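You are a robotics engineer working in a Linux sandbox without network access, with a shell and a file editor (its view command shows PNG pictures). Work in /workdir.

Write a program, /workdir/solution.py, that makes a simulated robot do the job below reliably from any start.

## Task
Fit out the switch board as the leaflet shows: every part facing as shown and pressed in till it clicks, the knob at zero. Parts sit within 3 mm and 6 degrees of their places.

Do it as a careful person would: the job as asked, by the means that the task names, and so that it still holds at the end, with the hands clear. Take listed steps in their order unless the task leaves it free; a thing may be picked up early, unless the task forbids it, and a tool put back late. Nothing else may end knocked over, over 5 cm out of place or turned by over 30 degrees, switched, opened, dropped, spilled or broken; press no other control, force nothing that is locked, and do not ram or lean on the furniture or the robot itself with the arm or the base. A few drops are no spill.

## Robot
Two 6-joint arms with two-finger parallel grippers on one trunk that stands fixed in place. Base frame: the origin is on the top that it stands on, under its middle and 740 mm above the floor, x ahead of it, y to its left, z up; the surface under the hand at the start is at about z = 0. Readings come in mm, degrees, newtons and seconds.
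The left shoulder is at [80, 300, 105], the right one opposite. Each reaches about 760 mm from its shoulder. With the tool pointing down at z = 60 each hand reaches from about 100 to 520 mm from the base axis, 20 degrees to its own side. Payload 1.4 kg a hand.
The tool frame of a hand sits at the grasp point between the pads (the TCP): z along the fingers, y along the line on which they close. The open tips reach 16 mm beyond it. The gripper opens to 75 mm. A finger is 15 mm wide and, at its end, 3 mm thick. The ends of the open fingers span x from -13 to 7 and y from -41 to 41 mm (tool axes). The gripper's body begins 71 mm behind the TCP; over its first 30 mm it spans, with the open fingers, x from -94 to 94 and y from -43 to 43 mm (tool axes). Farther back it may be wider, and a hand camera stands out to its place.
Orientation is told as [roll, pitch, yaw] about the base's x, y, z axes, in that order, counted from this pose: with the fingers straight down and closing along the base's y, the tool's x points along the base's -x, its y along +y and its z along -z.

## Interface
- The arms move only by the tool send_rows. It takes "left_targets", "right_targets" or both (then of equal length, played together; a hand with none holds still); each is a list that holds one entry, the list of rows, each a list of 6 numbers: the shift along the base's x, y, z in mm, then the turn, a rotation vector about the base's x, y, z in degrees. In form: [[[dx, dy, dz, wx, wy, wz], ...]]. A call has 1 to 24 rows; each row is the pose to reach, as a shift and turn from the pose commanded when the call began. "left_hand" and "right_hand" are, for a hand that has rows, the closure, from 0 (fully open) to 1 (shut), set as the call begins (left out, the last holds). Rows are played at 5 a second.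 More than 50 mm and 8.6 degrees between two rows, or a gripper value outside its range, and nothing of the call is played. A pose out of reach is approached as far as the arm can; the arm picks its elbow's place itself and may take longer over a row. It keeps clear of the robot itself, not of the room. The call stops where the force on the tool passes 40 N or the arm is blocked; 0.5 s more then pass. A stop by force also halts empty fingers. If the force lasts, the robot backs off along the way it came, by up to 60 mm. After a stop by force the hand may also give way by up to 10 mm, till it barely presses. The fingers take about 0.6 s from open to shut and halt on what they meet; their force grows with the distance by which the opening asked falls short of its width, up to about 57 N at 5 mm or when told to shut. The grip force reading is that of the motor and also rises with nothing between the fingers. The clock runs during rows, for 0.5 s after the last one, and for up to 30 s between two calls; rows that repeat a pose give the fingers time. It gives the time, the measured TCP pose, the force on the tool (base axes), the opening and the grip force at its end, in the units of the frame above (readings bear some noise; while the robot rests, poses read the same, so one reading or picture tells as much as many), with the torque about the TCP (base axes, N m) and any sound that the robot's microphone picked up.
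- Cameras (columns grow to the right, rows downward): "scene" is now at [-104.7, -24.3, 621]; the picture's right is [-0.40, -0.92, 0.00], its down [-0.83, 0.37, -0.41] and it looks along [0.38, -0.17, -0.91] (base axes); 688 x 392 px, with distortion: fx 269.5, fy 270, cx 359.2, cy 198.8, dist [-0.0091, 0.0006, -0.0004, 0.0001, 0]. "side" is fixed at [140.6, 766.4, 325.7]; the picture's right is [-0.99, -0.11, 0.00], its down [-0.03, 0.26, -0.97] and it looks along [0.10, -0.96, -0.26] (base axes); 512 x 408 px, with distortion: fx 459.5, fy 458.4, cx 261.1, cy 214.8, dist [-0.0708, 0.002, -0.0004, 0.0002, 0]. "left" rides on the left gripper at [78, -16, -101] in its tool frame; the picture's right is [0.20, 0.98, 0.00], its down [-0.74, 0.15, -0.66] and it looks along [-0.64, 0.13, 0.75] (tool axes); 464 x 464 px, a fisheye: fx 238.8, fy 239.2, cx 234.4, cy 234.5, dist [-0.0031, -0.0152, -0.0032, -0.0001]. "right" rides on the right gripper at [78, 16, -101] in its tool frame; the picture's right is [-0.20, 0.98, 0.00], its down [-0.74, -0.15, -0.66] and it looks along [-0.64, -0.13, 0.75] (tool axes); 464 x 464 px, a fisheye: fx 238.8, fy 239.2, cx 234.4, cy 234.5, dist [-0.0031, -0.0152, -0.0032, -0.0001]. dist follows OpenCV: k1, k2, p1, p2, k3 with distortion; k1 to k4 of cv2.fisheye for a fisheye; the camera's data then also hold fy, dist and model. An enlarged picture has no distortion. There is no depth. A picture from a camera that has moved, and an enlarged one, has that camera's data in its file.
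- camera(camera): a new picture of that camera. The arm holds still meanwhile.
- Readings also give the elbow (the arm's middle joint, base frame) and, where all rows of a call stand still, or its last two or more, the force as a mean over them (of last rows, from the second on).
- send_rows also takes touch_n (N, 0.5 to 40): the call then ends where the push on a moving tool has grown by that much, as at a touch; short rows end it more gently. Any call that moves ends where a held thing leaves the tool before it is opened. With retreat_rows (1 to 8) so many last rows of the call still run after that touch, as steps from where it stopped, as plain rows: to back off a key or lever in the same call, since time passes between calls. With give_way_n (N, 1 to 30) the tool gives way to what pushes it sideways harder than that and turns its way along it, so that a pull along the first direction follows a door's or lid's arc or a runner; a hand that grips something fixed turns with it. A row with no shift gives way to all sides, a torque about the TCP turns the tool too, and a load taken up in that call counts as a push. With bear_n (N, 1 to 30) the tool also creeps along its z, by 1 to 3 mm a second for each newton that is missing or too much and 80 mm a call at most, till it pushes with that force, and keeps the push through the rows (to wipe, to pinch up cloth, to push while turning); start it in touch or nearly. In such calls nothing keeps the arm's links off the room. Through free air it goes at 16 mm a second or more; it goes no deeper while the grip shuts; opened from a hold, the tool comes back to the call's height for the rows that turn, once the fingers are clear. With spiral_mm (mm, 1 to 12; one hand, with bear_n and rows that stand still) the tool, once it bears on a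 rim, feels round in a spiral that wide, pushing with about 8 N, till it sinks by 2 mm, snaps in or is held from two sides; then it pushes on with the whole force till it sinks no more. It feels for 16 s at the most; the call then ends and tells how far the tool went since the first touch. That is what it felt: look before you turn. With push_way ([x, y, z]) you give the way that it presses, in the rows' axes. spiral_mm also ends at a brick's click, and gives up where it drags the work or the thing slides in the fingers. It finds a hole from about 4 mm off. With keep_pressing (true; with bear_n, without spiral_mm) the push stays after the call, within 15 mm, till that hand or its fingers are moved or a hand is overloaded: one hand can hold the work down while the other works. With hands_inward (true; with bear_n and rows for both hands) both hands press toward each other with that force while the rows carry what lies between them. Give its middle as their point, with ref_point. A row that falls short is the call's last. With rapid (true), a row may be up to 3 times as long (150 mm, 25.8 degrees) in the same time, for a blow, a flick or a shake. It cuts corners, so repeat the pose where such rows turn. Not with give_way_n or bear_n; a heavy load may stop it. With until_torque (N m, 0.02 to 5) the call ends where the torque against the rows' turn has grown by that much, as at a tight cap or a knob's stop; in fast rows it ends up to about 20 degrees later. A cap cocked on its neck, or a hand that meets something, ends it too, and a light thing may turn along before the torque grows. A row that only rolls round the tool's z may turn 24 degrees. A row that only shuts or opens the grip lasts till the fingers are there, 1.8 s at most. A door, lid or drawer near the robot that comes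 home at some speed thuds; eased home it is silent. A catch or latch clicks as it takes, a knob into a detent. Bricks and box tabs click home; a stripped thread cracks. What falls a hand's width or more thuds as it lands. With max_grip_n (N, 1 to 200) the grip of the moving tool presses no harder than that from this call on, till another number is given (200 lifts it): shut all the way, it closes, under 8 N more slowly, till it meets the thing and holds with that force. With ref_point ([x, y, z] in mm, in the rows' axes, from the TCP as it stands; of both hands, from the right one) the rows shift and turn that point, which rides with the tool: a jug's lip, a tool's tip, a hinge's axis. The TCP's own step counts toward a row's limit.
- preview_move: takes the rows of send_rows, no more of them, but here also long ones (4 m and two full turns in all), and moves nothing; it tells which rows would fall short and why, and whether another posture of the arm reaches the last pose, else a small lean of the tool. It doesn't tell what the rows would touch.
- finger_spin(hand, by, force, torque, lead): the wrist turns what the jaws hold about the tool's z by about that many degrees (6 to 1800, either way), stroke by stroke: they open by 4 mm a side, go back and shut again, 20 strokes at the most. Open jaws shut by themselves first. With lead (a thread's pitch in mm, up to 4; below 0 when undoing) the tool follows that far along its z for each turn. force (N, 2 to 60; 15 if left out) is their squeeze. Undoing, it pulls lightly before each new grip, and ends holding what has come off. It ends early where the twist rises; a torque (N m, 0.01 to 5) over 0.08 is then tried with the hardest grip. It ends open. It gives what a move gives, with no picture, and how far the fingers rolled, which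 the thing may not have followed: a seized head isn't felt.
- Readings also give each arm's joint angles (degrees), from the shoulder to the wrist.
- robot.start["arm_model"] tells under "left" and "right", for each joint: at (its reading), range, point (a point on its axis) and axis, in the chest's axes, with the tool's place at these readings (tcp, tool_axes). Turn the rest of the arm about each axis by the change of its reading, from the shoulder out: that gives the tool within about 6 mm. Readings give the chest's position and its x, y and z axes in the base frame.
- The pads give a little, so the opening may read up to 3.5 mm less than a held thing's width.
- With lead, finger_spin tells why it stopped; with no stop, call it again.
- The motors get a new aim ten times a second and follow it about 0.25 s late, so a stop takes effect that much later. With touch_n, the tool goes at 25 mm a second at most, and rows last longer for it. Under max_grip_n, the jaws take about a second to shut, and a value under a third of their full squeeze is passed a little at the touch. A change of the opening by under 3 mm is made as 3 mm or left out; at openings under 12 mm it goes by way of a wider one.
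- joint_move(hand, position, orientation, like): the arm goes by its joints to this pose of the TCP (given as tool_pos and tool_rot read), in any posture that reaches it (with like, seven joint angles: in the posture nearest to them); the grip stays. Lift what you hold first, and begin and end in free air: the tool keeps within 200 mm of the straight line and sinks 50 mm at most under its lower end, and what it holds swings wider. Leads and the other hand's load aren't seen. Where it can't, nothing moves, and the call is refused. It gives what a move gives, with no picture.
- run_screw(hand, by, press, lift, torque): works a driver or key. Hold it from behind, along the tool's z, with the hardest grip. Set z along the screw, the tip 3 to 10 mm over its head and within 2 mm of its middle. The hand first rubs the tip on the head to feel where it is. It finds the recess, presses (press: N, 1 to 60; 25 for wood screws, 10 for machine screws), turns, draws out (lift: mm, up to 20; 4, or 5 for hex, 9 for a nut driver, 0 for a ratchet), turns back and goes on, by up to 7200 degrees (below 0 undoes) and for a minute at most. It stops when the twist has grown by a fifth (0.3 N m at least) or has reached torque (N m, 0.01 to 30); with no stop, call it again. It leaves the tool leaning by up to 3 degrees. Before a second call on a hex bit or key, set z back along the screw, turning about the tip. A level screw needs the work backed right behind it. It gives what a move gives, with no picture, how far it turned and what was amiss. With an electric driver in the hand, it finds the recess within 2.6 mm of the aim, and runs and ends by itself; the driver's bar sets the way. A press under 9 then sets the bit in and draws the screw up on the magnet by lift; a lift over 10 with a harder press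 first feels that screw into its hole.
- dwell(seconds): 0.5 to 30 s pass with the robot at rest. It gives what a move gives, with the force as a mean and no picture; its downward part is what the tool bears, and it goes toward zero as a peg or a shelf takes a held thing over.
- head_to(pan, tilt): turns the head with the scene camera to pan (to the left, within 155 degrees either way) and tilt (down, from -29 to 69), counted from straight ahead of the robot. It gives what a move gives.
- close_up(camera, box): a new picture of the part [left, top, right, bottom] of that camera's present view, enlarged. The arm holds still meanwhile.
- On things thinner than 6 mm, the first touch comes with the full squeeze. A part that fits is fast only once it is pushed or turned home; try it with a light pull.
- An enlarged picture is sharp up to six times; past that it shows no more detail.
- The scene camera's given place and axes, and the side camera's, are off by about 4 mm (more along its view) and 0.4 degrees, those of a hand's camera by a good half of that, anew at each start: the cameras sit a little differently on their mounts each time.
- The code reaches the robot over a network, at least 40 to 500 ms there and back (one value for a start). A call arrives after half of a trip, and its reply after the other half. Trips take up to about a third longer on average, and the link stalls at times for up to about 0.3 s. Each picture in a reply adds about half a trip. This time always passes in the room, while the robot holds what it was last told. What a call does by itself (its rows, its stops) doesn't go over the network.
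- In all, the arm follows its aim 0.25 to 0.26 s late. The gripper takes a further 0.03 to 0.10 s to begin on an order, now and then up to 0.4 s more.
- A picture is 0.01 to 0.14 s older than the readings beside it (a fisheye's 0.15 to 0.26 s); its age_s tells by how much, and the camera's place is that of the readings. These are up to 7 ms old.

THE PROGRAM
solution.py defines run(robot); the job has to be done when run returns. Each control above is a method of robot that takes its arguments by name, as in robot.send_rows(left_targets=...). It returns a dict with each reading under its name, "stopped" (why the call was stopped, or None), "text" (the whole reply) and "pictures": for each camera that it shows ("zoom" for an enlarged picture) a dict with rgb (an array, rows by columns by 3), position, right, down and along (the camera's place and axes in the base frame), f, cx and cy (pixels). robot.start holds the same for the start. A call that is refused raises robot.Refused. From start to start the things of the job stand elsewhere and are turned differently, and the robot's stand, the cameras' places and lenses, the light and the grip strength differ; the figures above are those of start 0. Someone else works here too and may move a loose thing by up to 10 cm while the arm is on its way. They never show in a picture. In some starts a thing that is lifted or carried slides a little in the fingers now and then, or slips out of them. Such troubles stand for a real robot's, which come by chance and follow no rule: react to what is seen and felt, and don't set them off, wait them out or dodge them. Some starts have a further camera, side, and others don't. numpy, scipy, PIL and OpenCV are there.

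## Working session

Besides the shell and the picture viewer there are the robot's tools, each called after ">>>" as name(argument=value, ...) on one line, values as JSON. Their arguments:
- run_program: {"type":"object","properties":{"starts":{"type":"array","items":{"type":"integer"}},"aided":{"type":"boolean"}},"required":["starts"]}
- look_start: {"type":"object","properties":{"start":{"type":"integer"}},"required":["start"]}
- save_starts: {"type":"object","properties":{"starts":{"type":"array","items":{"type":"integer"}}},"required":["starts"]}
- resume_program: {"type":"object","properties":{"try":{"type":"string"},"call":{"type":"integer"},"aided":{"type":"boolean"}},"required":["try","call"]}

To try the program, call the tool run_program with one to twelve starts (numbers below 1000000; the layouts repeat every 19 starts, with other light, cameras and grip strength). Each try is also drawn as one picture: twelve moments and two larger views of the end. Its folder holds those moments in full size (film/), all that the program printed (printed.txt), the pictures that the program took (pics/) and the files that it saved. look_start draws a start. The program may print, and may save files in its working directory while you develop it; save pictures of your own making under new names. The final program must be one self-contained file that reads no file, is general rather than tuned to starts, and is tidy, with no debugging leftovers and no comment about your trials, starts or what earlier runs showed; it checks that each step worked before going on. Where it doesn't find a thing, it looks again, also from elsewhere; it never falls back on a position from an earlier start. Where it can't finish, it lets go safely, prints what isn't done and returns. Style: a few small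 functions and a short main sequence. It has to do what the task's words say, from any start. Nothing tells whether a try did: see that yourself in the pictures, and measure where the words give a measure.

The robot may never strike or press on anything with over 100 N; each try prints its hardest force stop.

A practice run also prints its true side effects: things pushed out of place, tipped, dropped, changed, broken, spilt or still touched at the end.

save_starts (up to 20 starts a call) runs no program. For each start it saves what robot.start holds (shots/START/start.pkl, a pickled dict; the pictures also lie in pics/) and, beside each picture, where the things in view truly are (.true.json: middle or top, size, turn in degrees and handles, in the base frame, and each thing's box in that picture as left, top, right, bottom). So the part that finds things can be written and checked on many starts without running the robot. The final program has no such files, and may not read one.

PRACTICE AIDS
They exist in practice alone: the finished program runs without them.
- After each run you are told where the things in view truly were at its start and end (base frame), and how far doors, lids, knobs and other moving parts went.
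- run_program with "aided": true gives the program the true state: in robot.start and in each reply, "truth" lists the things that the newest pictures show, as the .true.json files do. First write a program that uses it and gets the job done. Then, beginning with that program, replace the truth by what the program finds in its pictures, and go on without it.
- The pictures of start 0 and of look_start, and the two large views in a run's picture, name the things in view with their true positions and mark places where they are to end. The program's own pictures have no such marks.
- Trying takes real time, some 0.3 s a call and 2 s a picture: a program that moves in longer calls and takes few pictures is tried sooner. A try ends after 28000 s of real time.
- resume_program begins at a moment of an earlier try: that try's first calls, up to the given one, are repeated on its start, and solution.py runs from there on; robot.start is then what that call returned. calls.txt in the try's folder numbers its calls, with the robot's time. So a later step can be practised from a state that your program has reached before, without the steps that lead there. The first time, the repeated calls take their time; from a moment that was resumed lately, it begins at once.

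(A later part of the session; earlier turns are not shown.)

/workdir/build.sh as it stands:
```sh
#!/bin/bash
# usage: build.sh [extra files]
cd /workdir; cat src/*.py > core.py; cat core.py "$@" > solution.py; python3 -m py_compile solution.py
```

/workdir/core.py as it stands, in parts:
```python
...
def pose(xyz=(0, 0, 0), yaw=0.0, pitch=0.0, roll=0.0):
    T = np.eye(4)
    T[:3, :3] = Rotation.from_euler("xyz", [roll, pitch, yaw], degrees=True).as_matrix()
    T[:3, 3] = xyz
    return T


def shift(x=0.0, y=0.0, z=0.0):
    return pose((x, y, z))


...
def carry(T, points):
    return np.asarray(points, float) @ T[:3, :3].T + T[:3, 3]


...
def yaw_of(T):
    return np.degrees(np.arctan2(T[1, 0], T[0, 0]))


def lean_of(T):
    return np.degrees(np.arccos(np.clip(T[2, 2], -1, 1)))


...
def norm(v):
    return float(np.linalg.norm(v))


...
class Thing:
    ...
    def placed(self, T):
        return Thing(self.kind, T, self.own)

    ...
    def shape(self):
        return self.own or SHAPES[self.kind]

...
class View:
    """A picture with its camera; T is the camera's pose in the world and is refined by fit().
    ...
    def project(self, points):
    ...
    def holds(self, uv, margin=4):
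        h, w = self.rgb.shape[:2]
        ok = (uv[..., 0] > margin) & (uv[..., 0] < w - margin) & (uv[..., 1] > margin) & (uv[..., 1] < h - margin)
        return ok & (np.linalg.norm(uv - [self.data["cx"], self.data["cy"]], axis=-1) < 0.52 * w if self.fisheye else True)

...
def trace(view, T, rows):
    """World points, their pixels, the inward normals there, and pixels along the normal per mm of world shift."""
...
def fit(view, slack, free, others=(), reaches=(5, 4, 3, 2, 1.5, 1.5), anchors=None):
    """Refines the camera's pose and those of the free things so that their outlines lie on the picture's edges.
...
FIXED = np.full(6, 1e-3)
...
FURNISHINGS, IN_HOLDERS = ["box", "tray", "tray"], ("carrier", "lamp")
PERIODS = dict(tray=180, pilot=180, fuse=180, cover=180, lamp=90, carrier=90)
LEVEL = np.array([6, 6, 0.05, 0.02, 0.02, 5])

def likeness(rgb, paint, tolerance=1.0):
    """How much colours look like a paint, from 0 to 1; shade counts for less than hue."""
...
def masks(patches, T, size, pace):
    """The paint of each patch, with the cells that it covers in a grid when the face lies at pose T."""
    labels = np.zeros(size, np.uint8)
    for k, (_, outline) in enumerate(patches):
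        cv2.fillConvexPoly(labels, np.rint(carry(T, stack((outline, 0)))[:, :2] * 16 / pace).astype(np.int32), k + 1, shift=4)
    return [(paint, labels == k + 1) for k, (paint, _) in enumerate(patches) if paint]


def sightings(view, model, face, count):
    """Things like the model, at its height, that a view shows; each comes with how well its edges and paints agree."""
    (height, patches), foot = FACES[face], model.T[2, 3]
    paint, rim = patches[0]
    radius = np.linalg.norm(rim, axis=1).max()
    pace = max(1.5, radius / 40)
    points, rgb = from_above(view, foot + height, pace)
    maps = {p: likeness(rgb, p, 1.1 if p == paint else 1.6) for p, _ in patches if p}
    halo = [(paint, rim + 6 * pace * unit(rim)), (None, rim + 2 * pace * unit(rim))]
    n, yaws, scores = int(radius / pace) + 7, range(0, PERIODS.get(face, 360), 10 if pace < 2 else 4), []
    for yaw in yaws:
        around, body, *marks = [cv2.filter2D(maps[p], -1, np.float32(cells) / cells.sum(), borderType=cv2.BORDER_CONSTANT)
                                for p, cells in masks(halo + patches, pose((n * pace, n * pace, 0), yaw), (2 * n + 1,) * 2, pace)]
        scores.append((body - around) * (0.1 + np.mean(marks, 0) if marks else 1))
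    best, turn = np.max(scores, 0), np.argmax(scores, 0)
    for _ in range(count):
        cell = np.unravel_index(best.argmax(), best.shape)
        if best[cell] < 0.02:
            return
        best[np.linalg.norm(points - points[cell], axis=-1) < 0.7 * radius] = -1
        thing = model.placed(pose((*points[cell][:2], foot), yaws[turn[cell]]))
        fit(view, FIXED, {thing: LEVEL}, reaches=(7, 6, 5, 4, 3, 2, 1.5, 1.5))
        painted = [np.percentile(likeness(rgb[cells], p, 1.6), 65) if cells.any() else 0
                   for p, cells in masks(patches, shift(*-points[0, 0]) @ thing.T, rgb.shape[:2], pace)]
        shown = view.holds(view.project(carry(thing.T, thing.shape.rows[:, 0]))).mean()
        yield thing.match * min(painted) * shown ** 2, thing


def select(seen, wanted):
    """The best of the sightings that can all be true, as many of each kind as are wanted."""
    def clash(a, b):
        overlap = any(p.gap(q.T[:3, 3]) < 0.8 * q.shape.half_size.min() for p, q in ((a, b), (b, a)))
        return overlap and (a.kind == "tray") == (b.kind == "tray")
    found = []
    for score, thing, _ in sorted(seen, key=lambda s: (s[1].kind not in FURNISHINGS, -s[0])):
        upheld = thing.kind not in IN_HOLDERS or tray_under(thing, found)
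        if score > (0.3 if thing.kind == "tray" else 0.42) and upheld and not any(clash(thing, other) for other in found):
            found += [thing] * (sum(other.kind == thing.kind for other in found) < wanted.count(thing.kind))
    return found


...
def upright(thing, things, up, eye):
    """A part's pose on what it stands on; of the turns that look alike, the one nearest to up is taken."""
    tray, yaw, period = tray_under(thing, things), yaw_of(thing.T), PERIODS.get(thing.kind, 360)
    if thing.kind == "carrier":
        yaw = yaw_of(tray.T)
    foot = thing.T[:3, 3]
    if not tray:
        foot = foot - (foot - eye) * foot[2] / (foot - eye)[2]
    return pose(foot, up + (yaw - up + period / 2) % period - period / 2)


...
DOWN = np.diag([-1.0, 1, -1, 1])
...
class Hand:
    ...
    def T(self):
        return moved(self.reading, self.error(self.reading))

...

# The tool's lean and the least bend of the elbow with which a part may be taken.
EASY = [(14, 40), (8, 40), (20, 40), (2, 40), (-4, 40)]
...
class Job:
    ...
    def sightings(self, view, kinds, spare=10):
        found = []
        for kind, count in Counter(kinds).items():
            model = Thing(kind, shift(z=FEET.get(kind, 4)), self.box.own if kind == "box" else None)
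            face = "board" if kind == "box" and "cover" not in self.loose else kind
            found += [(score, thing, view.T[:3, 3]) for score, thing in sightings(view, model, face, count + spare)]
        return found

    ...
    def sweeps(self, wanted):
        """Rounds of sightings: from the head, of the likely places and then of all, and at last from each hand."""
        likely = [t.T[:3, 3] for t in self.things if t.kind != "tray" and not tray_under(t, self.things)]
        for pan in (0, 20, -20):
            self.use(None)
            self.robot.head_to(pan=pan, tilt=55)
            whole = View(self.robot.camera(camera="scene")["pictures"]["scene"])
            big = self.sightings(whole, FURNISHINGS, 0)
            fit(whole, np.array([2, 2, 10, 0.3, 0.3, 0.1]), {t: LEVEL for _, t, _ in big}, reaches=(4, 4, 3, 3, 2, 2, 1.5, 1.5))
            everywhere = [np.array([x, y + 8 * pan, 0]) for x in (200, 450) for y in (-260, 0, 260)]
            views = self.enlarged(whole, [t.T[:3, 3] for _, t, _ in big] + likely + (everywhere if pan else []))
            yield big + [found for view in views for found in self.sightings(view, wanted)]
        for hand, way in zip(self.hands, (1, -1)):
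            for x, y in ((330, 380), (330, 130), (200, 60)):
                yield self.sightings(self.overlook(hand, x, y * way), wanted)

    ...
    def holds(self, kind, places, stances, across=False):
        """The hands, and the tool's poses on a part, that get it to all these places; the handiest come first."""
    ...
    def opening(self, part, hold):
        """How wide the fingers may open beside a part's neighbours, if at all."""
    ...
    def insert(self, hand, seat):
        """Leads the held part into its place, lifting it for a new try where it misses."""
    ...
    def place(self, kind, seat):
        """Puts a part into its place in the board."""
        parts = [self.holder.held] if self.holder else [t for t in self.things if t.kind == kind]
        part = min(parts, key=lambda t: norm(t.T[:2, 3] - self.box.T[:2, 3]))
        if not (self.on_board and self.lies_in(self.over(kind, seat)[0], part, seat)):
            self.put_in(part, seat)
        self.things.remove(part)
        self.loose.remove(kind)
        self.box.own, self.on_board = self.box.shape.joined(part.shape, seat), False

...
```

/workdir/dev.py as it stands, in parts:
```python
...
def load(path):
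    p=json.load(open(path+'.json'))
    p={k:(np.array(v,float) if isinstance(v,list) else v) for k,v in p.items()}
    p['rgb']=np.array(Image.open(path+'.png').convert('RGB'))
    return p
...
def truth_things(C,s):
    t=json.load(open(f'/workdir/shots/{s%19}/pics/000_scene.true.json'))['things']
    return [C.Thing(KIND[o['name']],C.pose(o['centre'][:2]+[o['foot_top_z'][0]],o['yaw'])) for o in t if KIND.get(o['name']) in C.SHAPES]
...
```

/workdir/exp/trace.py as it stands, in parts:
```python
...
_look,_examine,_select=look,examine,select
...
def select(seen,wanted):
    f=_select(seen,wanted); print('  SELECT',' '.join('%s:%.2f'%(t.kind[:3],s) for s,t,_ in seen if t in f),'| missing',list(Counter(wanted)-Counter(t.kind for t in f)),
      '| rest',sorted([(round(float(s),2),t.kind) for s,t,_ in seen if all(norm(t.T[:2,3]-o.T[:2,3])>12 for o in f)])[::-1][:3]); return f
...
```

```bash
cd /workdir && python3 - <<'EOF'
p='src/35_find.py'; s=open(p).read()
a='''        thing = model.placed(pose((*points[cell][:2], foot), yaws[turn[cell]]))
        fit(view, FIXED, {thing: LEVEL}, reaches=(7, 6, 5, 4, 3, 2, 1.5, 1.5))
'''
b='''        guesses = [model.placed(pose((*points[cell][:2], foot), yaws[turn[cell]] + yaw)) for yaw in NEARLY_SQUARE.get(face, [0])]
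        for guess in guesses:
            fit(view, FIXED, {guess: LEVEL}, reaches=(7, 6, 5, 4, 3, 2, 1.5, 1.5))
        thing = max(guesses, key=lambda t: t.match)
'''
assert a in s
s=s.replace(a,b).replace("LEVEL = np.array","NEARLY_SQUARE = dict(tray=[0, 90])\nLEVEL = np.array")
open(p,'w').write(s)
EOF
./build.sh exp/trace.py; cat > /tmp/trays3.py <<'EOF'
import sys; sys.path.insert(0,'/workdir')
from dev import *
import core as C,glob
for d in sorted(sum((glob.glob(f'runs/{r}_start*') for r in sys.argv[1:]),[])):
    whole=C.View(load(sorted(glob.glob(d+'/pics/*_scene.png'))[1][:-4]))
    j=C.Job.__new__(C.Job); j.box=C.Thing('box',np.eye(4)); j.loose=['cover']
    big=j.sightings(whole,C.FURNISHINGS,0)
    box=[t for _,t,_ in big if t.kind=='box'][0]; out=[]
    ok=lambda t:abs((C.yaw_of(t.T)-C.yaw_of(box.T)+90)%180-90)<45
    for s,t,_ in big:
        if t.kind=='tray':
            o=t.placed(t.T@C.pose(yaw=90)); C.fit(whole,C.FIXED,{o:C.LEVEL},reaches=(7,6,5,4,3,2,1.5,1.5))
            out.append('%s %.2f/%.2f'%('ok' if ok(t) else 'WRONG',t.match,o.match))
    C.fit(whole, np.array([2, 2, 10, 0.3, 0.3, 0.1]), {t: C.LEVEL for _, t, _ in big}, reaches=(4, 4, 3, 3, 2, 2, 1.5, 1.5))
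    print(d[5:],*out,'dz %.0f'%(whole.T-C.View(whole.data).T)[2,3],end=' | ')
EOF
python3 /tmp/trays3.py 017 018 019 024
```

```text
017_start101 ok 0.77/0.56 ok 0.68/0.59 dz -4 | 017_start105 ok 0.76/0.69 ok 0.55/0.52 dz -3 | 017_start106 ok 0.65/0.55 ok 0.75/0.61 dz -5 | 017_start107 ok 0.77/0.54 ok 0.59/0.54 dz -10 | 017_start109 ok 0.76/0.48 ok 0.70/0.57 dz -4 | 017_start111 ok 0.76/0.63 ok 0.77/0.56 dz -2 | 017_start112 ok 0.75/0.62 ok 0.70/0.59 dz 9 | 017_start113 WRONG 0.59/0.71 ok 0.82/0.56 dz 13 | 017_start95 ok 0.76/0.73 ok 0.63/0.62 dz 0 | 017_start96 ok 0.75/0.53 ok 0.77/0.67 dz -2 | 017_start97 ok 0.89/0.44 ok 0.74/0.48 dz 0 | 017_start98 ok 0.73/0.58 ok 0.76/0.48 dz -8 | 018_start190 WRONG 0.71/0.77 ok 0.52/0.50 dz 5 | 018_start191 ok 0.81/0.64 ok 0.72/0.65 dz -3 | 018_start192 ok 0.86/0.32 ok 0.75/0.46 dz 1 | 018_start193 ok 0.84/0.48 ok 0.84/0.45 dz -3 | 018_start196 ok 0.63/0.63 ok 0.71/0.59 dz -1 | 018_start200 ok 0.71/0.58 ok 0.55/0.49 dz -5 | 018_start201 ok 0.78/0.50 ok 0.65/0.45 dz -5 | 018_start202 ok 0.73/0.52 ok 0.67/0.64 dz -13 | 018_start203 ok 0.67/0.53 ok 0.61/0.51 dz -2 | 018_start204 ok 0.62/0.45 WRONG 0.61/0.57 dz -2 | 018_start207 ok 0.79/0.56 ok 0.61/0.56 dz 5 | 018_start208 ok 0.70/0.49 ok 0.67/0.48 dz 8 | 019_start211 ok 0.86/0.46 ok 0.75/0.47 dz 3 | 019_start213 ok 0.79/0.60 ok 0.74/0.51 dz -7 | 019_start214 ok 0.67/0.57 WRONG 0.60/0.63 dz 1 | 019_start215 ok 0.69/0.56 ok 0.76/0.58 dz -5 | 019_start216 ok 0.74/0.67 WRONG 0.68/0.63 dz 2 | 019_start217 ok 0.84/0.49 ok 0.79/0.48 dz -9 | 019_start218 ok 0.80/0.49 ok 0.77/0.52 dz -10 | 019_start219 ok 0.76/0.61 ok 0.55/0.52 dz 1 | 019_start222 WRONG 0.68/0.67 ok 0.72/0.66 dz 10 | 019_start224 ok 0.93/0.47 ok 0.66/0.55 dz -6 | 019_start225 ok 0.73/0.53 ok 0.69/0.56 dz 3 | 019_start226 ok 0.75/0.63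 ok 0.61/0.46 dz 7 | 024_start228 ok 0.67/0.51 ok 0.63/0.54 dz -9 | 024_start229 ok 0.75/0.52 ok 0.65/0.52 dz -6 | 024_start233 ok 0.83/0.53 ok 0.66/0.56 dz 6 | 024_start234 ok 0.85/0.53 ok 0.76/0.65 dz 5 | 024_start236 ok 0.77/0.65 ok 0.73/0.68 dz -6 | 024_start238 ok 0.79/0.72 ok 0.54/0.50 dz -0 | 024_start240 ok 0.62/0.60 ok 0.53/0.53 dz -11 | 024_start241 ok 0.81/0.64 ok 0.79/0.47 dz 6 | 024_start243 WRONG 0.63/0.61 ok 0.85/0.79 dz 1 | 024_start245 ok 0.67/0.58 ok 0.72/0.63 dz 3 | 024_start246 ok 0.76/0.46 ok 0.69/0.54 dz 0 | 024_start249 ok 0.62/0.44 ok 0.63/0.50 dz -9 | 
```

```bash
cd /workdir && cp /tmp/src_v5/35_find.py src/35_find.py && python3 - <<'EOF'
def edit(p,pairs):
    s=open(p).read()
    for a,b in pairs:
        assert s.count(a)==1,(p,s.count(a),a)
        s=s.replace(a,b)
    open(p,'w').write(s)
edit('src/35_find.py',[
('''        thing = model.placed(pose((*points[cell][:2], foot), yaws[turn[cell]]))
        fit(view, FIXED, {thing: LEVEL}, reaches=(7, 6, 5, 4, 3, 2, 1.5, 1.5))
        painted = [np.percentile(likeness(rgb[cells], p, 1.6), 65) if cells.any() else 0
                   for p, cells in masks(patches, shift(*-points[0, 0]) @ thing.T, rgb.shape[:2], pace)]
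        shown = view.holds(view.project(carry(thing.T, thing.shape.rows[:, 0]))).mean()
        yield thing.match * min(painted) * shown ** 2, thing
''','''        for crosswise in (0, 90) if face == "tray" else (0,):
            thing = model.placed(pose((*points[cell][:2], foot), yaws[turn[cell]] + crosswise))
            fit(view, FIXED, {thing: LEVEL}, reaches=(7, 6, 5, 4, 3, 2, 1.5, 1.5))
            painted = [np.percentile(likeness(rgb[cells], p, 1.6), 65) if cells.any() else 0
                       for p, cells in masks(patches, shift(*-points[0, 0]) @ thing.T, rgb.shape[:2], pace)]
            shown = view.holds(view.project(carry(thing.T, thing.shape.rows[:, 0]))).mean()
            yield thing.match * min(painted) * shown ** 2, thing
'''),
('''    """The best of the sightings that can all be true, as many of each kind as are wanted."""
    def clash(a, b):
''','''    """The best of the sightings that can all be true, as many of each kind as are wanted.

    A tray is nearly square; of its two likely turns, the one nearer to the board's is taken."""
    def clash(a, b):
        if {a.kind, b.kind} == {"tray", "box"}:
            return abs(folded(yaw_of(a.T) - yaw_of(b.T), 180)) > 48
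'''),
("key=lambda s: (s[1].kind not in FURNISHINGS, -s[0])","key=lambda s: (s[1].kind != \"box\", s[1].kind != \"tray\", -s[0])"),
("up + (yaw - up + period / 2) % period - period / 2)","up + folded(yaw - up, period))"),
])
edit('src/10_geom.py',[
('''def lean_of(T):
''','''def folded(angle, period):
    return (angle + period / 2) % period - period / 2


def lean_of(T):
''')])
edit('src/70_flow.py',[
('''            fit(whole, np.array([2, 2, 10, 0.3, 0.3, 0.1]), {t: LEVEL for _, t, _ in big}, reaches=(4, 4, 3, 3, 2, 2, 1.5, 1.5))
''','''            fit(whole, HEAD_SLACK, {t: LEVEL for t in select(big, FURNISHINGS)}, reaches=(4, 4, 3, 3, 2, 2, 1.5, 1.5))
'''),
('''# The tool's lean and''','''HEAD_SLACK = np.array([2, 2, 10, 0.3, 0.3, 0.1])

# The tool's lean and'''),
('''        part = min(parts, key=lambda t: norm(t.T[:2, 3] - self.box.T[:2, 3]))
''','''        part = min(parts, key=lambda t: (not self.opening(t, DOWN), norm(t.T[:2, 3] - self.box.T[:2, 3])))
'''),
])
EOF
./build.sh exp/trace.py; cat > /tmp/trays4.py <<'EOF'
import sys; sys.path.insert(0,'/workdir')
from dev import *
import core as C,glob
for d in sorted(sum((glob.glob(f'runs/{r}_start*') for r in sys.argv[1:]),[])):
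    whole=C.View(load(sorted(glob.glob(d+'/pics/*_scene.png'))[1][:-4]))
    j=C.Job.__new__(C.Job); j.box=C.Thing('box',np.eye(4)); j.loose=['cover']
    big=j.sightings(whole,C.FURNISHINGS,0); sel=C.select(big,C.FURNISHINGS)
    C.fit(whole, C.HEAD_SLACK, {t: C.LEVEL for t in sel}, reaches=(4, 4, 3, 3, 2, 2, 1.5, 1.5))
    L=int(d.split('start')[1])%19; b=[t for t in truth_things(C,L) if t.kind=='box'][0]
    print(d[5:],*['%s%.2f'%(t.kind[0],s) for s,t,_ in big if t in sel],'dz %.0f'%(whole.T-C.View(whole.data).T)[2,3],'e%.0f'%C.norm(sel[0].T[:2,3]-b.T[:2,3]),end=' | ')
EOF
python3 /tmp/trays4.py 017 018 019 024
```

```text
017_start101 b0.63 t0.70 t0.60 dz -4 e6 | 017_start105 b0.65 t0.70 t0.45 dz -3 e8 | 017_start106 b0.68 t0.58 t0.69 dz -5 e5 | 017_start107 b0.71 t0.71 t0.53 dz -10 e5 | 017_start109 b0.68 t0.70 t0.60 dz -4 e1 | 017_start111 b0.53 t0.70 t0.64 dz -2 e2 | 017_start112 b0.63 t0.70 t0.61 dz 9 e2 | 017_start113 b0.58 t0.44 t0.70 dz 9 e6 | 017_start95 b0.65 t0.66 t0.53 dz 0 e6 | 017_start96 b0.66 t0.70 t0.66 dz -2 e8 | 017_start97 b0.75 t0.83 t0.65 dz 0 e5 | 017_start98 b0.72 t0.68 t0.70 dz -8 e8 | 018_start190 b0.73 t0.60 t0.47 dz 1 e2 | 018_start191 b0.68 t0.71 t0.66 dz -3 e5 | 018_start192 b0.77 t0.79 t0.71 dz 1 e2 | 018_start193 b0.59 t0.73 t0.72 dz -3 e6 | 018_start196 b0.74 t0.60 t0.62 dz -1 e4 | 018_start200 b0.76 t0.66 t0.45 dz -5 e10 | 018_start201 b0.61 t0.71 t0.60 dz -5 e4 | 018_start202 b0.65 t0.66 t0.55 dz -13 e4 | 018_start203 b0.71 t0.63 t0.54 dz -2 e4 | 018_start204 b0.74 t0.56 t0.50 dz -1 e4 | 018_start207 b0.65 t0.75 t0.54 dz 5 e4 | 018_start208 b0.58 t0.62 t0.58 dz 8 e6 | 019_start211 b0.60 t0.74 t0.66 dz 3 e5 | 019_start213 b0.65 t0.71 t0.68 dz -7 e9 | 019_start214 b0.77 t0.61 t0.51 dz 0 e3 | 019_start215 b0.65 t0.61 t0.66 dz -5 e6 |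 019_start216 b0.67 t0.69 t0.52 dz 9 e7 | 019_start217 b0.63 t0.79 t0.69 dz -9 e7 | 019_start218 b0.71 t0.76 t0.66 dz -10 e1 | 019_start219 b0.69 t0.68 t0.47 dz 1 e5 | 019_start222 b0.66 t0.61 t0.64 dz 11 e4 | 019_start224 b0.63 t0.89 t0.58 dz -6 e11 | 019_start225 b0.71 t0.67 t0.64 dz 3 e6 | 019_start226 b0.73 t0.70 t0.49 dz 7 e4 | 024_start228 b0.66 t0.63 t0.55 dz -9 e2 | 024_start229 b0.61 t0.69 t0.59 dz -6 e6 | 024_start233 b0.69 t0.77 t0.58 dz 6 e4 | 024_start234 b0.61 t0.77 t0.65 dz 5 e3 | 024_start236 b0.58 t0.68 t0.58 dz -6 e4 | 024_start238 b0.74 t0.73 t0.48 dz -0 e6 | 024_start240 b0.63 t0.55 t0.44 dz -11 e2 | 024_start241 b0.67 t0.68 t0.70 dz 6 e2 | 024_start243 b0.67 t0.56 t0.74 dz 3 e8 | 024_start245 b0.70 t0.63 t0.66 dz 3 e6 | 024_start246 b0.61 t0.65 t0.57 dz 0 e4 | 024_start249 b0.68 t0.56 t0.56 dz -9 e7 | 
```

```bash
cd /workdir && python3 - <<'EOF'
p='exp/trace.py'; s=open(p).read()
s=s.replace("f=_select(seen,wanted); print(","f=_select(seen,wanted); len(wanted)>3 and print(")
open(p,'w').write(s)
EOF
./build.sh exp/trace.py && rm -rf /tmp/src_v6 && cp -r src /tmp/src_v6 && timeout 300 python3 /tmp/plan2.py "[0,2,10]"
```

```text
0 4  sw:l14 sw:l20 sw:l14>(145,-35,-93)>r14 sw:l14>(145,-35,-93)>r14 sw:l14>(145,-35,-93)>r14 so:l20 re:r14 ge:l14 pi:l14 fu:l14 co:r2@17 ca:r14 kn:r14 la:r14
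2 11  sw:l14 sw:l14 sw:l20 sw:l20 sw:l14>(120,-105,-49)>r14 so:r14 re:r8 ge:r14 pi:r14 fu:r14 co:r14@-41 ca:r14 kn:r36>(120,-105,-49)>r14 la:r14
10 5  sw:r14 sw:r14 sw:l14>(120,-105,-92)>r14 sw:l14>(120,-105,-92)>r14 sw:l14>(120,-105,-92)>r14 so:l14>(120,-105,-92)>r14 re:r14 ge:r14 pi:r20 fu:r14 co:r8@10 ca:r14 kn:r14 la:r14
```

>>> run_program(starts=[250,251,254,256,257,258,261,263,265,268,276,287])

```text
start 250: the program ran to its end; ended at 1283 s after 753 calls; force stops 0; side effects: none; picture: runs/025_start250/film.png
truly, at the start (base frame, mm): surface box middle [356.0, 5.0, 19.0], turned -90.0 degrees; switch module middle [440.0, 383.0, 23.0], turned -90.0 degrees; switch module middle [440.0, 339.0, 23.0], turned -90.0 degrees; switch module middle [440.0, 295.0, 23.0], turned -90.0 degrees; switch module middle [440.0, 251.0, 23.0], turned -90.0 degrees; switch module middle [440.0, 207.0, 23.0], turned -90.0 degrees; fan regulator module middle [360.0, 251.0, 26.0], turned -90.0 degrees; socket module middle [360.0, 375.0, 21.0], turned -90.0 degrees; fuse module middle [280.0, 341.0, 21.0], turned -90.0 degrees; pilot lamp module middle [280.0, 385.0, 22.0], turned -90.0 degrees; geyser switch module middle [360.0, 313.0, 23.0], turned -90.0 degrees; cover plate middle [342.0, -269.0, 28.0], turned -91.0 degrees; regulator knob middle [460.0, -271.0, 13.0], turned -91.0 degrees; fuse carrier middle [280.0, 295.0, 21.0], turned -90.0 degrees; night lamp middle [280.0, 225.0, 32.0], turned -90.0 degrees; module tray middle [360.0, 295.0, 11.0], turned -90.0 degrees
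truly, at the end (base frame, mm): surface box middle [355.0, 7.0, 19.0], turned -90.0 degrees; switch module middle [322.0, -50.0, 33.0], turned -90.0 degrees; switch module middle [390.0, -4.0, 33.0], turned -90.0 degrees; switch module middle [389.0, 18.0, 33.0], turned -90.0 degrees; switch module middle [389.0, 41.0, 33.0], turned -90.0 degrees; switch module middle [389.0, 63.0, 33.0], turned -90.0 degrees; fan regulator module middle [390.0, -38.0, 36.0], turned -90.0 degrees; socket module middle [322.0, -16.0, 31.0], turned -89.0 degrees; fuse module middle [321.0, 63.0, 31.0], turned -90.0 degrees; pilot lamp module middle [321.0, 40.0, 32.0], turned -89.0 degrees; geyser switch module middle [321.0, 18.0, 33.0], turned -90.0 degrees; cover plate middle [355.0, 7.0, 42.0], turned -90.0 degrees; regulator knob middle [390.0, -38.0, 56.0], turned -90.0 degrees; fuse carrier middle [321.0, 63.0, 48.0], turned -89.0 degrees; night lamp middle [322.0, -16.0, 58.0], turned -89.0 degrees; module tray middle [360.0, 294.0, 11.0], turned -90.0 degrees
                                                                                                                                                                                                                                                                                                                                                                                                                                                                                                                                                                                                                                                                                                                                                                                                                                                                                                                                                                                                                                                                                                                                                                                                                                                                                                                                                                                  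                                                                                                                                                                                                                                                                                                                                                                                                                                                                                                                                                                                                                                                                                                                                                                                                                                                                                                                                                                                                                                                                                                                                                                                                                .

start 251: the program ran to its end; ended at 1053 s after 859 calls; force stops 0; side effects: none; picture: runs/025_start251/film.png
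truly, at the start (base frame, mm): surface box middle [290.0, 30.0, 19.0], turned -90.0 degrees; switch module middle [390.0, 383.0, 23.0], turned -90.0 degrees; switch module middle [390.0, 339.0, 23.0], turned -90.0 degrees; switch module middle [390.0, 295.0, 23.0], turned -90.0 degrees; switch module middle [390.0, 251.0, 23.0], turned -90.0 degrees; switch module middle [390.0, 207.0, 23.0], turned -90.0 degrees; fan regulator module middle [310.0, 251.0, 26.0], turned -90.0 degrees; socket module middle [310.0, 375.0, 21.0], turned -90.0 degrees; fuse module middle [230.0, 341.0, 21.0], turned -90.0 degrees; pilot lamp module middle [230.0, 385.0, 22.0], turned -90.0 degrees; geyser switch module middle [310.0, 313.0, 23.0], turned -90.0 degrees; cover plate middle [302.0, -239.0, 28.0], turned -97.0 degrees; regulator knob middle [419.0, -254.0, 13.0], turned -97.0 degrees; fuse carrier middle [230.0, 295.0, 21.0], turned -90.0 degrees; night lamp middle [230.0, 225.0, 32.0], turned -90.0 degrees; module tray middle [310.0, 295.0, 11.0], turned -90.0 degrees
truly, at the end (base frame, mm): surface box middle [289.0, 28.0, 19.0], turned -90.0 degrees; switch module middle [255.0, -29.0, 33.0], turned -90.0 degrees; switch module middle [323.0, 16.0, 33.0], turned -90.0 degrees; switch module middle [323.0, 39.0, 33.0], turned -90.0 degrees; switch module middle [323.0, 61.0, 33.0], turned -90.0 degrees; switch module middle [323.0, 84.0, 33.0], turned -90.0 degrees; fan regulator module middle [323.0, -18.0, 36.0], turned -89.0 degrees; socket module middle [255.0, 5.0, 31.0], turned -90.0 degrees; fuse module middle [255.0, 84.0, 31.0], turned -90.0 degrees; pilot lamp module middle [255.0, 61.0, 32.0], turned -90.0 degrees; geyser switch module middle [255.0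, 39.0, 33.0], turned -90.0 degrees; cover plate middle [289.0, 28.0, 42.0], turned -90.0 degrees; regulator knob middle [323.0, -18.0, 56.0], turned -89.0 degrees; fuse carrier middle [255.0, 84.0, 48.0], turned -90.0 degrees; night lamp middle [255.0, 5.0, 58.0], turned -90.0 degrees; module tray middle [310.0, 295.0, 11.0], turned -90.0 degrees
                                                                                                                                                                                                                                                                                                                                                                                                                                                                                                                                                                                                                                                                                                                                                                                                                                                                                                                                                                                                                                                                                                                                                                                                                                                                                                                                                                                                                                                                                                                                                                                                                                                                                                                                                                                                                                                                                                                                                                                                                                                                                                                                  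                                                                                                                                                                                                                                                                                                                                                                                                                                                                .

start 254: the program ran to its end; ended at 867 s after 608 calls; force stops 0; side effects: none; picture: runs/025_start254/film.png
truly, at the start (base frame, mm): surface box middle [340.0, -20.0, 19.0], turned -90.0 degrees; switch module middle [440.0, 333.0, 23.0], turned -90.0 degrees; switch module middle [440.0, 289.0, 23.0], turned -90.0 degrees; switch module middle [440.0, 245.0, 23.0], turned -90.0 degrees; switch module middle [440.0, 201.0, 23.0], turned -90.0 degrees; switch module middle [440.0, 157.0, 23.0], turned -90.0 degrees; fan regulator module middle [360.0, 201.0, 26.0], turned -90.0 degrees; socket module middle [360.0, 325.0, 21.0], turned -90.0 degrees; fuse module middle [280.0, 291.0, 21.0], turned -90.0 degrees; pilot lamp module middle [280.0, 335.0, 22.0], turned -90.0 degrees; geyser switch module middle [360.0, 263.0, 23.0], turned -90.0 degrees; cover plate middle [347.0, -334.0, 28.0], turned -91.0 degrees; regulator knob middle [465.0, -335.0, 13.0], turned -91.0 degrees; fuse carrier middle [280.0, 245.0, 21.0], turned -90.0 degrees; night lamp middle [280.0, 175.0, 32.0], turned -90.0 degrees; module tray middle [360.0, 245.0, 11.0], turned -90.0 degrees
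truly, at the end (base frame, mm): surface box middle [340.0, -19.0, 19.0], turned -90.0 degrees; switch module middle [306.0, -75.0, 33.0], turned -90.0 degrees; switch module middle [374.0, -30.0, 33.0], turned -90.0 degrees; switch module middle [374.0, -8.0, 33.0], turned -90.0 degrees; switch module middle [373.0, 15.0, 33.0], turned -90.0 degrees; switch module middle [373.0, 37.0, 33.0], turned -90.0 degrees; fan regulator module middle [374.0, -64.0, 36.0], turned -90.0 degrees; socket module middle [306.0, -41.0, 31.0], turned -90.0 degrees; fuse module middle [305.0, 37.0, 31.0], turned -90.0 degrees; pilot lamp module middle [305.0, 15.0, 32.0], turned -90.0 degrees; geyser switch module middle [306.0, -8.0, 33.0], turned -90.0 degrees; cover plate middle [340.0, -19.0, 42.0], turned -90.0 degrees; regulator knob middle [374.0, -64.0, 56.0], turned -89.0 degrees; fuse carrier middle [306.0, 37.0, 48.0], turned -89.0 degrees; night lamp middle [306.0, -41.0, 58.0], turned -90.0 degrees; cover plate tray middle [367.0, -334.0, 12.0], turned -91.0 degrees
                                                                                                                                                                                                                                                                                                                                                                                                                                                                                                                                                                                                                                                                                                                                                                                                                                                                                                                                                                                                                                                                                                                                                                                                                                                                                                                                                                       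                                                                                                                                                                                                                                                                                                                                                                                                                                                                                                                                                                                                                                                                                                                                                                                                                                                                                                                                                                                                                                                                                                                                                                                                                           .

start 256: the program ran to its end; ended at 1297 s after 928 calls; force stops 0; side effects: none; picture: runs/025_start256/film.png
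truly, at the start (base frame, mm): surface box middle [340.0, 30.0, 19.0], turned -90.0 degrees; switch module middle [440.0, 383.0, 23.0], turned -90.0 degrees; switch module middle [440.0, 339.0, 23.0], turned -90.0 degrees; switch module middle [440.0, 295.0, 23.0], turned -90.0 degrees; switch module middle [440.0, 251.0, 23.0], turned -90.0 degrees; switch module middle [440.0, 207.0, 23.0], turned -90.0 degrees; fan regulator module middle [360.0, 251.0, 26.0], turned -90.0 degrees; socket module middle [360.0, 375.0, 21.0], turned -90.0 degrees; fuse module middle [280.0, 341.0, 21.0], turned -90.0 degrees; pilot lamp module middle [280.0, 385.0, 22.0], turned -90.0 degrees; geyser switch module middle [360.0, 313.0, 23.0], turned -90.0 degrees; cover plate middle [337.0, -252.0, 28.0], turned -99.0 degrees; regulator knob middle [454.0, -272.0, 13.0], turned -99.0 degrees; fuse carrier middle [280.0, 295.0, 21.0], turned -90.0 degrees; night lamp middle [280.0, 225.0, 32.0], turned -90.0 degrees; module tray middle [360.0, 295.0, 11.0], turned -90.0 degrees
truly, at the end (base frame, mm): surface box middle [339.0, 30.0, 19.0], turned -90.0 degrees; switch module middle [305.0, -27.0, 33.0], turned -90.0 degrees; switch module middle [373.0, 18.0, 33.0], turned -90.0 degrees; switch module middle [373.0, 41.0, 33.0], turned -90.0 degrees; switch module middle [373.0, 63.0, 33.0], turned -90.0 degrees; switch module middle [374.0, 86.0, 33.0], turned -90.0 degrees; fan regulator module middle [373.0, -15.0, 36.0], turned -90.0 degrees; socket module middle [305.0, 7.0, 31.0], turned -89.0 degrees; fuse module middle [306.0, 86.0, 31.0], turned -91.0 degrees; pilot lamp module middle [305.0, 63.0, 32.0], turned -90.0 degrees; geyser switch module middle [305.0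, 41.0, 33.0], turned -90.0 degrees; cover plate middle [339.0, 30.0, 42.0], turned -90.0 degrees; regulator knob middle [454.0, -272.0, 13.0], turned -99.0 degrees; fuse carrier middle [307.0, 365.0, 13.0], turned -142.0 degrees; night lamp middle [280.0, 225.0, 32.0], turned -90.0 degrees; module tray middle [360.0, 295.0, 11.0], turned -90.0 degrees
                                                                                                                                                                                                                                                                                                                                                                                                                                                                                                                                                                                                                                                                                                                                                                                                                                                                                                                                                                                                                                                                                                                                                                                                                                                                                                                                                                                                                                                                                                                                                                                                                                                                                                                                                                                                                                                                                                                                                                                                                                                                                                                             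                                                                                                                                                                                                                                                                                                                                                                                                                                                                     .

start 257: the program ran to its end; ended at 1191 s after 856 calls; force stops 0; side effects: none; picture: runs/025_start257/film.png
truly, at the start (base frame, mm): surface box middle [319.0, -191.0, 19.0], turned -92.0 degrees; switch module middle [390.0, 183.0, 23.0], turned -90.0 degrees; switch module middle [390.0, 139.0, 23.0], turned -90.0 degrees; switch module middle [390.0, 95.0, 23.0], turned -90.0 degrees; switch module middle [390.0, 51.0, 23.0], turned -90.0 degrees; switch module middle [390.0, 7.0, 23.0], turned -90.0 degrees; fan regulator module middle [310.0, 51.0, 26.0], turned -90.0 degrees; socket module middle [310.0, 175.0, 21.0], turned -90.0 degrees; fuse module middle [230.0, 141.0, 21.0], turned -90.0 degrees; pilot lamp module middle [230.0, 185.0, 22.0], turned -90.0 degrees; geyser switch module middle [310.0, 113.0, 23.0], turned -90.0 degrees; cover plate middle [288.0, -486.0, 28.0], turned -84.0 degrees; regulator knob middle [406.0, -472.0, 13.0], turned -84.0 degrees; fuse carrier middle [230.0, 95.0, 21.0], turned -90.0 degrees; night lamp middle [230.0, 25.0, 32.0], turned -90.0 degrees; switch board leaflet middle [581.0, -178.0, 133.0], turned -88.0 degrees
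truly, at the end (base frame, mm): surface box middle [320.0, -191.0, 19.0], turned -92.0 degrees; switch module middle [284.0, -246.0, 33.0], turned -92.0 degrees; switch module middle [354.0, -203.0, 33.0], turned -92.0 degrees; switch module middle [354.0, -180.0, 33.0], turned -92.0 degrees; switch module middle [355.0, -158.0, 33.0], turned -92.0 degrees; switch module middle [356.0, -136.0, 33.0], turned -92.0 degrees; fan regulator module middle [352.0, -237.0, 36.0], turned -92.0 degrees; socket module middle [285.0, -212.0, 31.0], turned -92.0 degrees; fuse module middle [288.0, -133.0, 31.0], turned -93.0 degrees; pilot lamp module middle [287.0, -156.0, 32.0], turned -92.0 degrees; geyser switch module middle [286.0, -178.0, 33.0], turned -92.0 degrees; cover plate middle [320.0, -191.0, 42.0], turned -92.0 degrees; regulator knob middle [352.0, -237.0, 56.0], turned -92.0 degrees; fuse carrier middle [288.0, -133.0, 49.0], turned -88.0 degrees; night lamp middle [285.0, -212.0, 58.0], turned -93.0 degrees; cover plate tray middle [308.0, -483.0, 12.0], turned -84.0 degrees
                                                                                                                                                                                                                                                                                                                                                                                                                                                                                                                                                                                                                                                                                                                                                                                                                                                                                                                                                                                                                                                                                                                                                                                                                                                                                                                                                 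                                                                                                                                                                                                                                                                                                                                                                                                                                                                                                                                                                                                                                                                                                                                                                                                                                                                                                                                                                                                                                                                                                                                                                                                                                                 .

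start 258: the program ran to its end; ended at 1708 s after 781 calls; force stops 0; side effects: none; picture: runs/025_start258/film.png
truly, at the start (base frame, mm): surface box middle [333.0, -3.0, 19.0], turned -93.0 degrees; switch module middle [390.0, 333.0, 23.0], turned -90.0 degrees; switch module middle [390.0, 289.0, 23.0], turned -90.0 degrees; switch module middle [390.0, 245.0, 23.0], turned -90.0 degrees; switch module middle [390.0, 201.0, 23.0], turned -90.0 degrees; switch module middle [390.0, 157.0, 23.0], turned -90.0 degrees; fan regulator module middle [310.0, 201.0, 26.0], turned -90.0 degrees; socket module middle [310.0, 325.0, 21.0], turned -90.0 degrees; fuse module middle [230.0, 291.0, 21.0], turned -90.0 degrees; pilot lamp module middle [230.0, 335.0, 22.0], turned -90.0 degrees; geyser switch module middle [310.0, 263.0, 23.0], turned -90.0 degrees; cover plate middle [302.0, -291.0, 28.0], turned -89.0 degrees; regulator knob middle [420.0, -290.0, 13.0], turned -89.0 degrees; fuse carrier middle [230.0, 245.0, 21.0], turned -90.0 degrees; night lamp middle [230.0, 175.0, 32.0], turned -90.0 degrees; cover plate tray middle [322.0, -291.0, 12.0], turned -89.0 degrees
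truly, at the end (base frame, mm): surface box middle [323.0, 84.0, 56.0], turned -47.0 degrees; switch module middle [340.0, 19.0, 64.0], turned -47.0 degrees; switch module middle [357.0, 99.0, 61.0], turned -47.0 degrees; switch module middle [342.0, 115.0, 65.0], turned -47.0 degrees; switch module middle [327.0, 131.0, 70.0], turned -47.0 degrees; switch module middle [312.0, 147.0, 74.0], turned -47.0 degrees; fan regulator module middle [381.0, 75.0, 57.0], turned -46.0 degrees; socket module middle [317.0, 43.0, 69.0], turned -46.0 degrees; fuse module middle [264.0, 100.0, 84.0], turned -47.0 degrees; pilot lamp module middle [280.0, 84.0, 81.0], turned -47.0 degrees; geyser switch module middle [295.0, 68.0, 77.0], turned -47.0 degrees; cover plate middle [329.0, 83.0, 78.0], turned -47.0 degrees; regulator knob middle [420.0, -290.0, 13.0], turned -89.0 degrees; fuse carrier middle [238.0, 236.0, 19.0], turned -96.0 degrees; night lamp middle [243.0, 123.0, 32.0], turned -106.0 degrees; cover plate tray middle [322.0, -291.0, 12.0], turned -89.0 degrees
                                                                                                                                                                                                                                                                                                                                                                                                                                                                                                                                                                                                                                                                                                                                                                                                                                                                                                                                                                                                                                                                                                                                                                                                                                                                                                                                                                      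                                                                                                                                                                                                                                                                                                                                                                                                                                                                                                                                                                                                                                                                                                                                                                                                                                                                                                                                                                                                                                                                                                                                                                                                                            .

start 261: the program ran to its end; ended at 1155 s after 617 calls; force stops 0; side effects: none; picture: runs/025_start261/film.png
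truly, at the start (base frame, mm): surface box middle [358.0, -37.0, 19.0], turned -94.0 degrees; switch module middle [440.0, 333.0, 23.0], turned -90.0 degrees; switch module middle [440.0, 289.0, 23.0], turned -90.0 degrees; switch module middle [440.0, 245.0, 23.0], turned -90.0 degrees; switch module middle [440.0, 201.0, 23.0], turned -90.0 degrees; switch module middle [440.0, 157.0, 23.0], turned -90.0 degrees; fan regulator module middle [360.0, 201.0, 26.0], turned -90.0 degrees; socket module middle [360.0, 325.0, 21.0], turned -90.0 degrees; fuse module middle [280.0, 291.0, 21.0], turned -90.0 degrees; pilot lamp module middle [280.0, 335.0, 22.0], turned -90.0 degrees; geyser switch module middle [360.0, 263.0, 23.0], turned -90.0 degrees; cover plate middle [323.0, -318.0, 28.0], turned -78.0 degrees; regulator knob middle [439.0, -294.0, 13.0], turned -78.0 degrees; fuse carrier middle [280.0, 245.0, 21.0], turned -90.0 degrees; night lamp middle [280.0, 175.0, 32.0], turned -90.0 degrees; module tray middle [360.0, 245.0, 11.0], turned -90.0 degrees
truly, at the end (base frame, mm): surface box middle [357.0, -37.0, 19.0], turned -94.0 degrees; switch module middle [319.0, -90.0, 33.0], turned -94.0 degrees; switch module middle [390.0, -50.0, 33.0], turned -94.0 degrees; switch module middle [392.0, -28.0, 33.0], turned -94.0 degrees; switch module middle [394.0, -6.0, 33.0], turned -94.0 degrees; switch module middle [396.0, 17.0, 33.0], turned -94.0 degrees; fan regulator module middle [388.0, -84.0, 36.0], turned -95.0 degrees; socket module middle [322.0, -56.0, 31.0], turned -94.0 degrees; fuse module middle [328.0, 22.0, 31.0], turned -95.0 degrees; pilot lamp module middle [326.0, 0.0, 32.0], turned -94.0 degrees; geyser switch module middle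 [324.0, -23.0, 33.0], turned -94.0 degrees; cover plate middle [357.0, -37.0, 42.0], turned -95.0 degrees; regulator knob middle [388.0, -84.0, 56.0], turned -94.0 degrees; fuse carrier middle [328.0, 22.0, 48.0], turned -94.0 degrees; night lamp middle [322.0, -56.0, 58.0], turned -94.0 degrees; cover plate tray middle [343.0, -314.0, 12.0], turned -78.0 degrees
                                                                                                                                                                                                                                                                                                                                                                                                                                                                                                                                                                                                                                                                                                                                                                                                                                                                                                                                                                                                                                                                                                                                                                                                                                                                                                                                                                                                                                                                                                                                                                                                                                                                                                                                                                                                                                                                                                                                                                                                                                                                                                                 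                                                                                                                                                                                                                                                                                                                                                                                                                                                                                 .

start 263: the program ran to its end; ended at 965 s after 688 calls; force stops 0; side effects: none; picture: runs/025_start263/film.png
truly, at the start (base frame, mm): surface box middle [342.0, -72.0, 19.0], turned -91.0 degrees; switch module middle [440.0, 283.0, 23.0], turned -90.0 degrees; switch module middle [440.0, 239.0, 23.0], turned -90.0 degrees; switch module middle [440.0, 195.0, 23.0], turned -90.0 degrees; switch module middle [440.0, 151.0, 23.0], turned -90.0 degrees; switch module middle [440.0, 107.0, 23.0], turned -90.0 degrees; fan regulator module middle [360.0, 151.0, 26.0], turned -90.0 degrees; socket module middle [360.0, 275.0, 21.0], turned -90.0 degrees; fuse module middle [280.0, 241.0, 21.0], turned -90.0 degrees; pilot lamp module middle [280.0, 285.0, 22.0], turned -90.0 degrees; geyser switch module middle [360.0, 213.0, 23.0], turned -90.0 degrees; cover plate middle [351.0, -340.0, 28.0], turned -85.0 degrees; regulator knob middle [469.0, -329.0, 13.0], turned -85.0 degrees; fuse carrier middle [280.0, 195.0, 21.0], turned -90.0 degrees; night lamp middle [280.0, 125.0, 32.0], turned -90.0 degrees; cover plate tray middle [371.0, -338.0, 12.0], turned -85.0 degrees
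truly, at the end (base frame, mm): surface box middle [342.0, -71.0, 19.0], turned -91.0 degrees; switch module middle [307.0, -127.0, 33.0], turned -91.0 degrees; switch module middle [375.0, -83.0, 33.0], turned -91.0 degrees; switch module middle [376.0, -60.0, 33.0], turned -91.0 degrees; switch module middle [376.0, -38.0, 33.0], turned -91.0 degrees; switch module middle [376.0, -15.0, 33.0], turned -91.0 degrees; fan regulator module middle [375.0, -117.0, 36.0], turned -91.0 degrees; socket module middle [307.0, -93.0, 31.0], turned -91.0 degrees; fuse module middle [308.0, -14.0, 31.0], turned -91.0 degrees; pilot lamp module middle [308.0, -37.0, 32.0], turned -91.0 degrees; geyser switch module middle [308.0, -59.0, 33.0], turned -91.0 degrees; cover plate middle [342.0, -71.0, 42.0], turned -91.0 degrees; regulator knob middle [375.0, -117.0, 56.0], turned -91.0 degrees; fuse carrier middle [309.0, -14.0, 48.0], turned -91.0 degrees; night lamp middle [307.0, -93.0, 58.0], turned -91.0 degrees; cover plate tray middle [371.0, -338.0, 12.0], turned -85.0 degrees
                                                                                                                                                                                                                                                                                                                                                                                                                                                                                                                                                                                                                                                                                                                                                                                                                                                                                                                                                                                                                                                                                                                                                                                                                                                                                                                                                             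                                                                                                                                                                                                                                                                                                                                                                                                                                                                                                                                                                                                                                                                                                                                                                                                                                                                                                                                                                                                                                                                                                                                                                                                                                     .

start 265: the program ran to its end; ended at 1265 s after 708 calls; force stops 0; side effects: none; picture: runs/025_start265/film.png
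truly, at the start (base frame, mm): surface box middle [381.0, -61.0, 19.0], turned -84.0 degrees; switch module middle [440.0, 283.0, 23.0], turned -90.0 degrees; switch module middle [440.0, 239.0, 23.0], turned -90.0 degrees; switch module middle [440.0, 195.0, 23.0], turned -90.0 degrees; switch module middle [440.0, 151.0, 23.0], turned -90.0 degrees; switch module middle [440.0, 107.0, 23.0], turned -90.0 degrees; fan regulator module middle [360.0, 151.0, 26.0], turned -90.0 degrees; socket module middle [360.0, 275.0, 21.0], turned -90.0 degrees; fuse module middle [280.0, 241.0, 21.0], turned -90.0 degrees; pilot lamp module middle [280.0, 285.0, 22.0], turned -90.0 degrees; geyser switch module middle [360.0, 213.0, 23.0], turned -90.0 degrees; cover plate middle [325.0, -362.0, 28.0], turned -77.0 degrees; regulator knob middle [440.0, -334.0, 13.0], turned -77.0 degrees; fuse carrier middle [280.0, 195.0, 21.0], turned -90.0 degrees; night lamp middle [280.0, 125.0, 32.0], turned -90.0 degrees; cover plate tray middle [345.0, -357.0, 12.0], turned -77.0 degrees
truly, at the end (base frame, mm): surface box middle [381.0, -60.0, 19.0], turned -85.0 degrees; switch module middle [352.0, -119.0, 33.0], turned -85.0 degrees; switch module middle [416.0, -68.0, 33.0], turned -85.0 degrees; switch module middle [414.0, -45.0, 33.0], turned -84.0 degrees; switch module middle [412.0, -23.0, 33.0], turned -85.0 degrees; switch module middle [409.0, -1.0, 33.0], turned -85.0 degrees; fan regulator module middle [419.0, -101.0, 36.0], turned -85.0 degrees; socket module middle [349.0, -85.0, 31.0], turned -85.0 degrees; fuse module middle [342.0, -7.0, 31.0], turned -85.0 degrees; pilot lamp module middle [344.0, -29.0, 32.0], turned -85.0 degrees; geyser switch module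 middle [346.0, -52.0, 33.0], turned -85.0 degrees; cover plate middle [381.0, -60.0, 42.0], turned -85.0 degrees; regulator knob middle [419.0, -101.0, 56.0], turned -86.0 degrees; fuse carrier middle [342.0, -7.0, 48.0], turned -87.0 degrees; night lamp middle [349.0, -85.0, 58.0], turned -85.0 degrees; cover plate tray middle [345.0, -357.0, 12.0], turned -77.0 degrees
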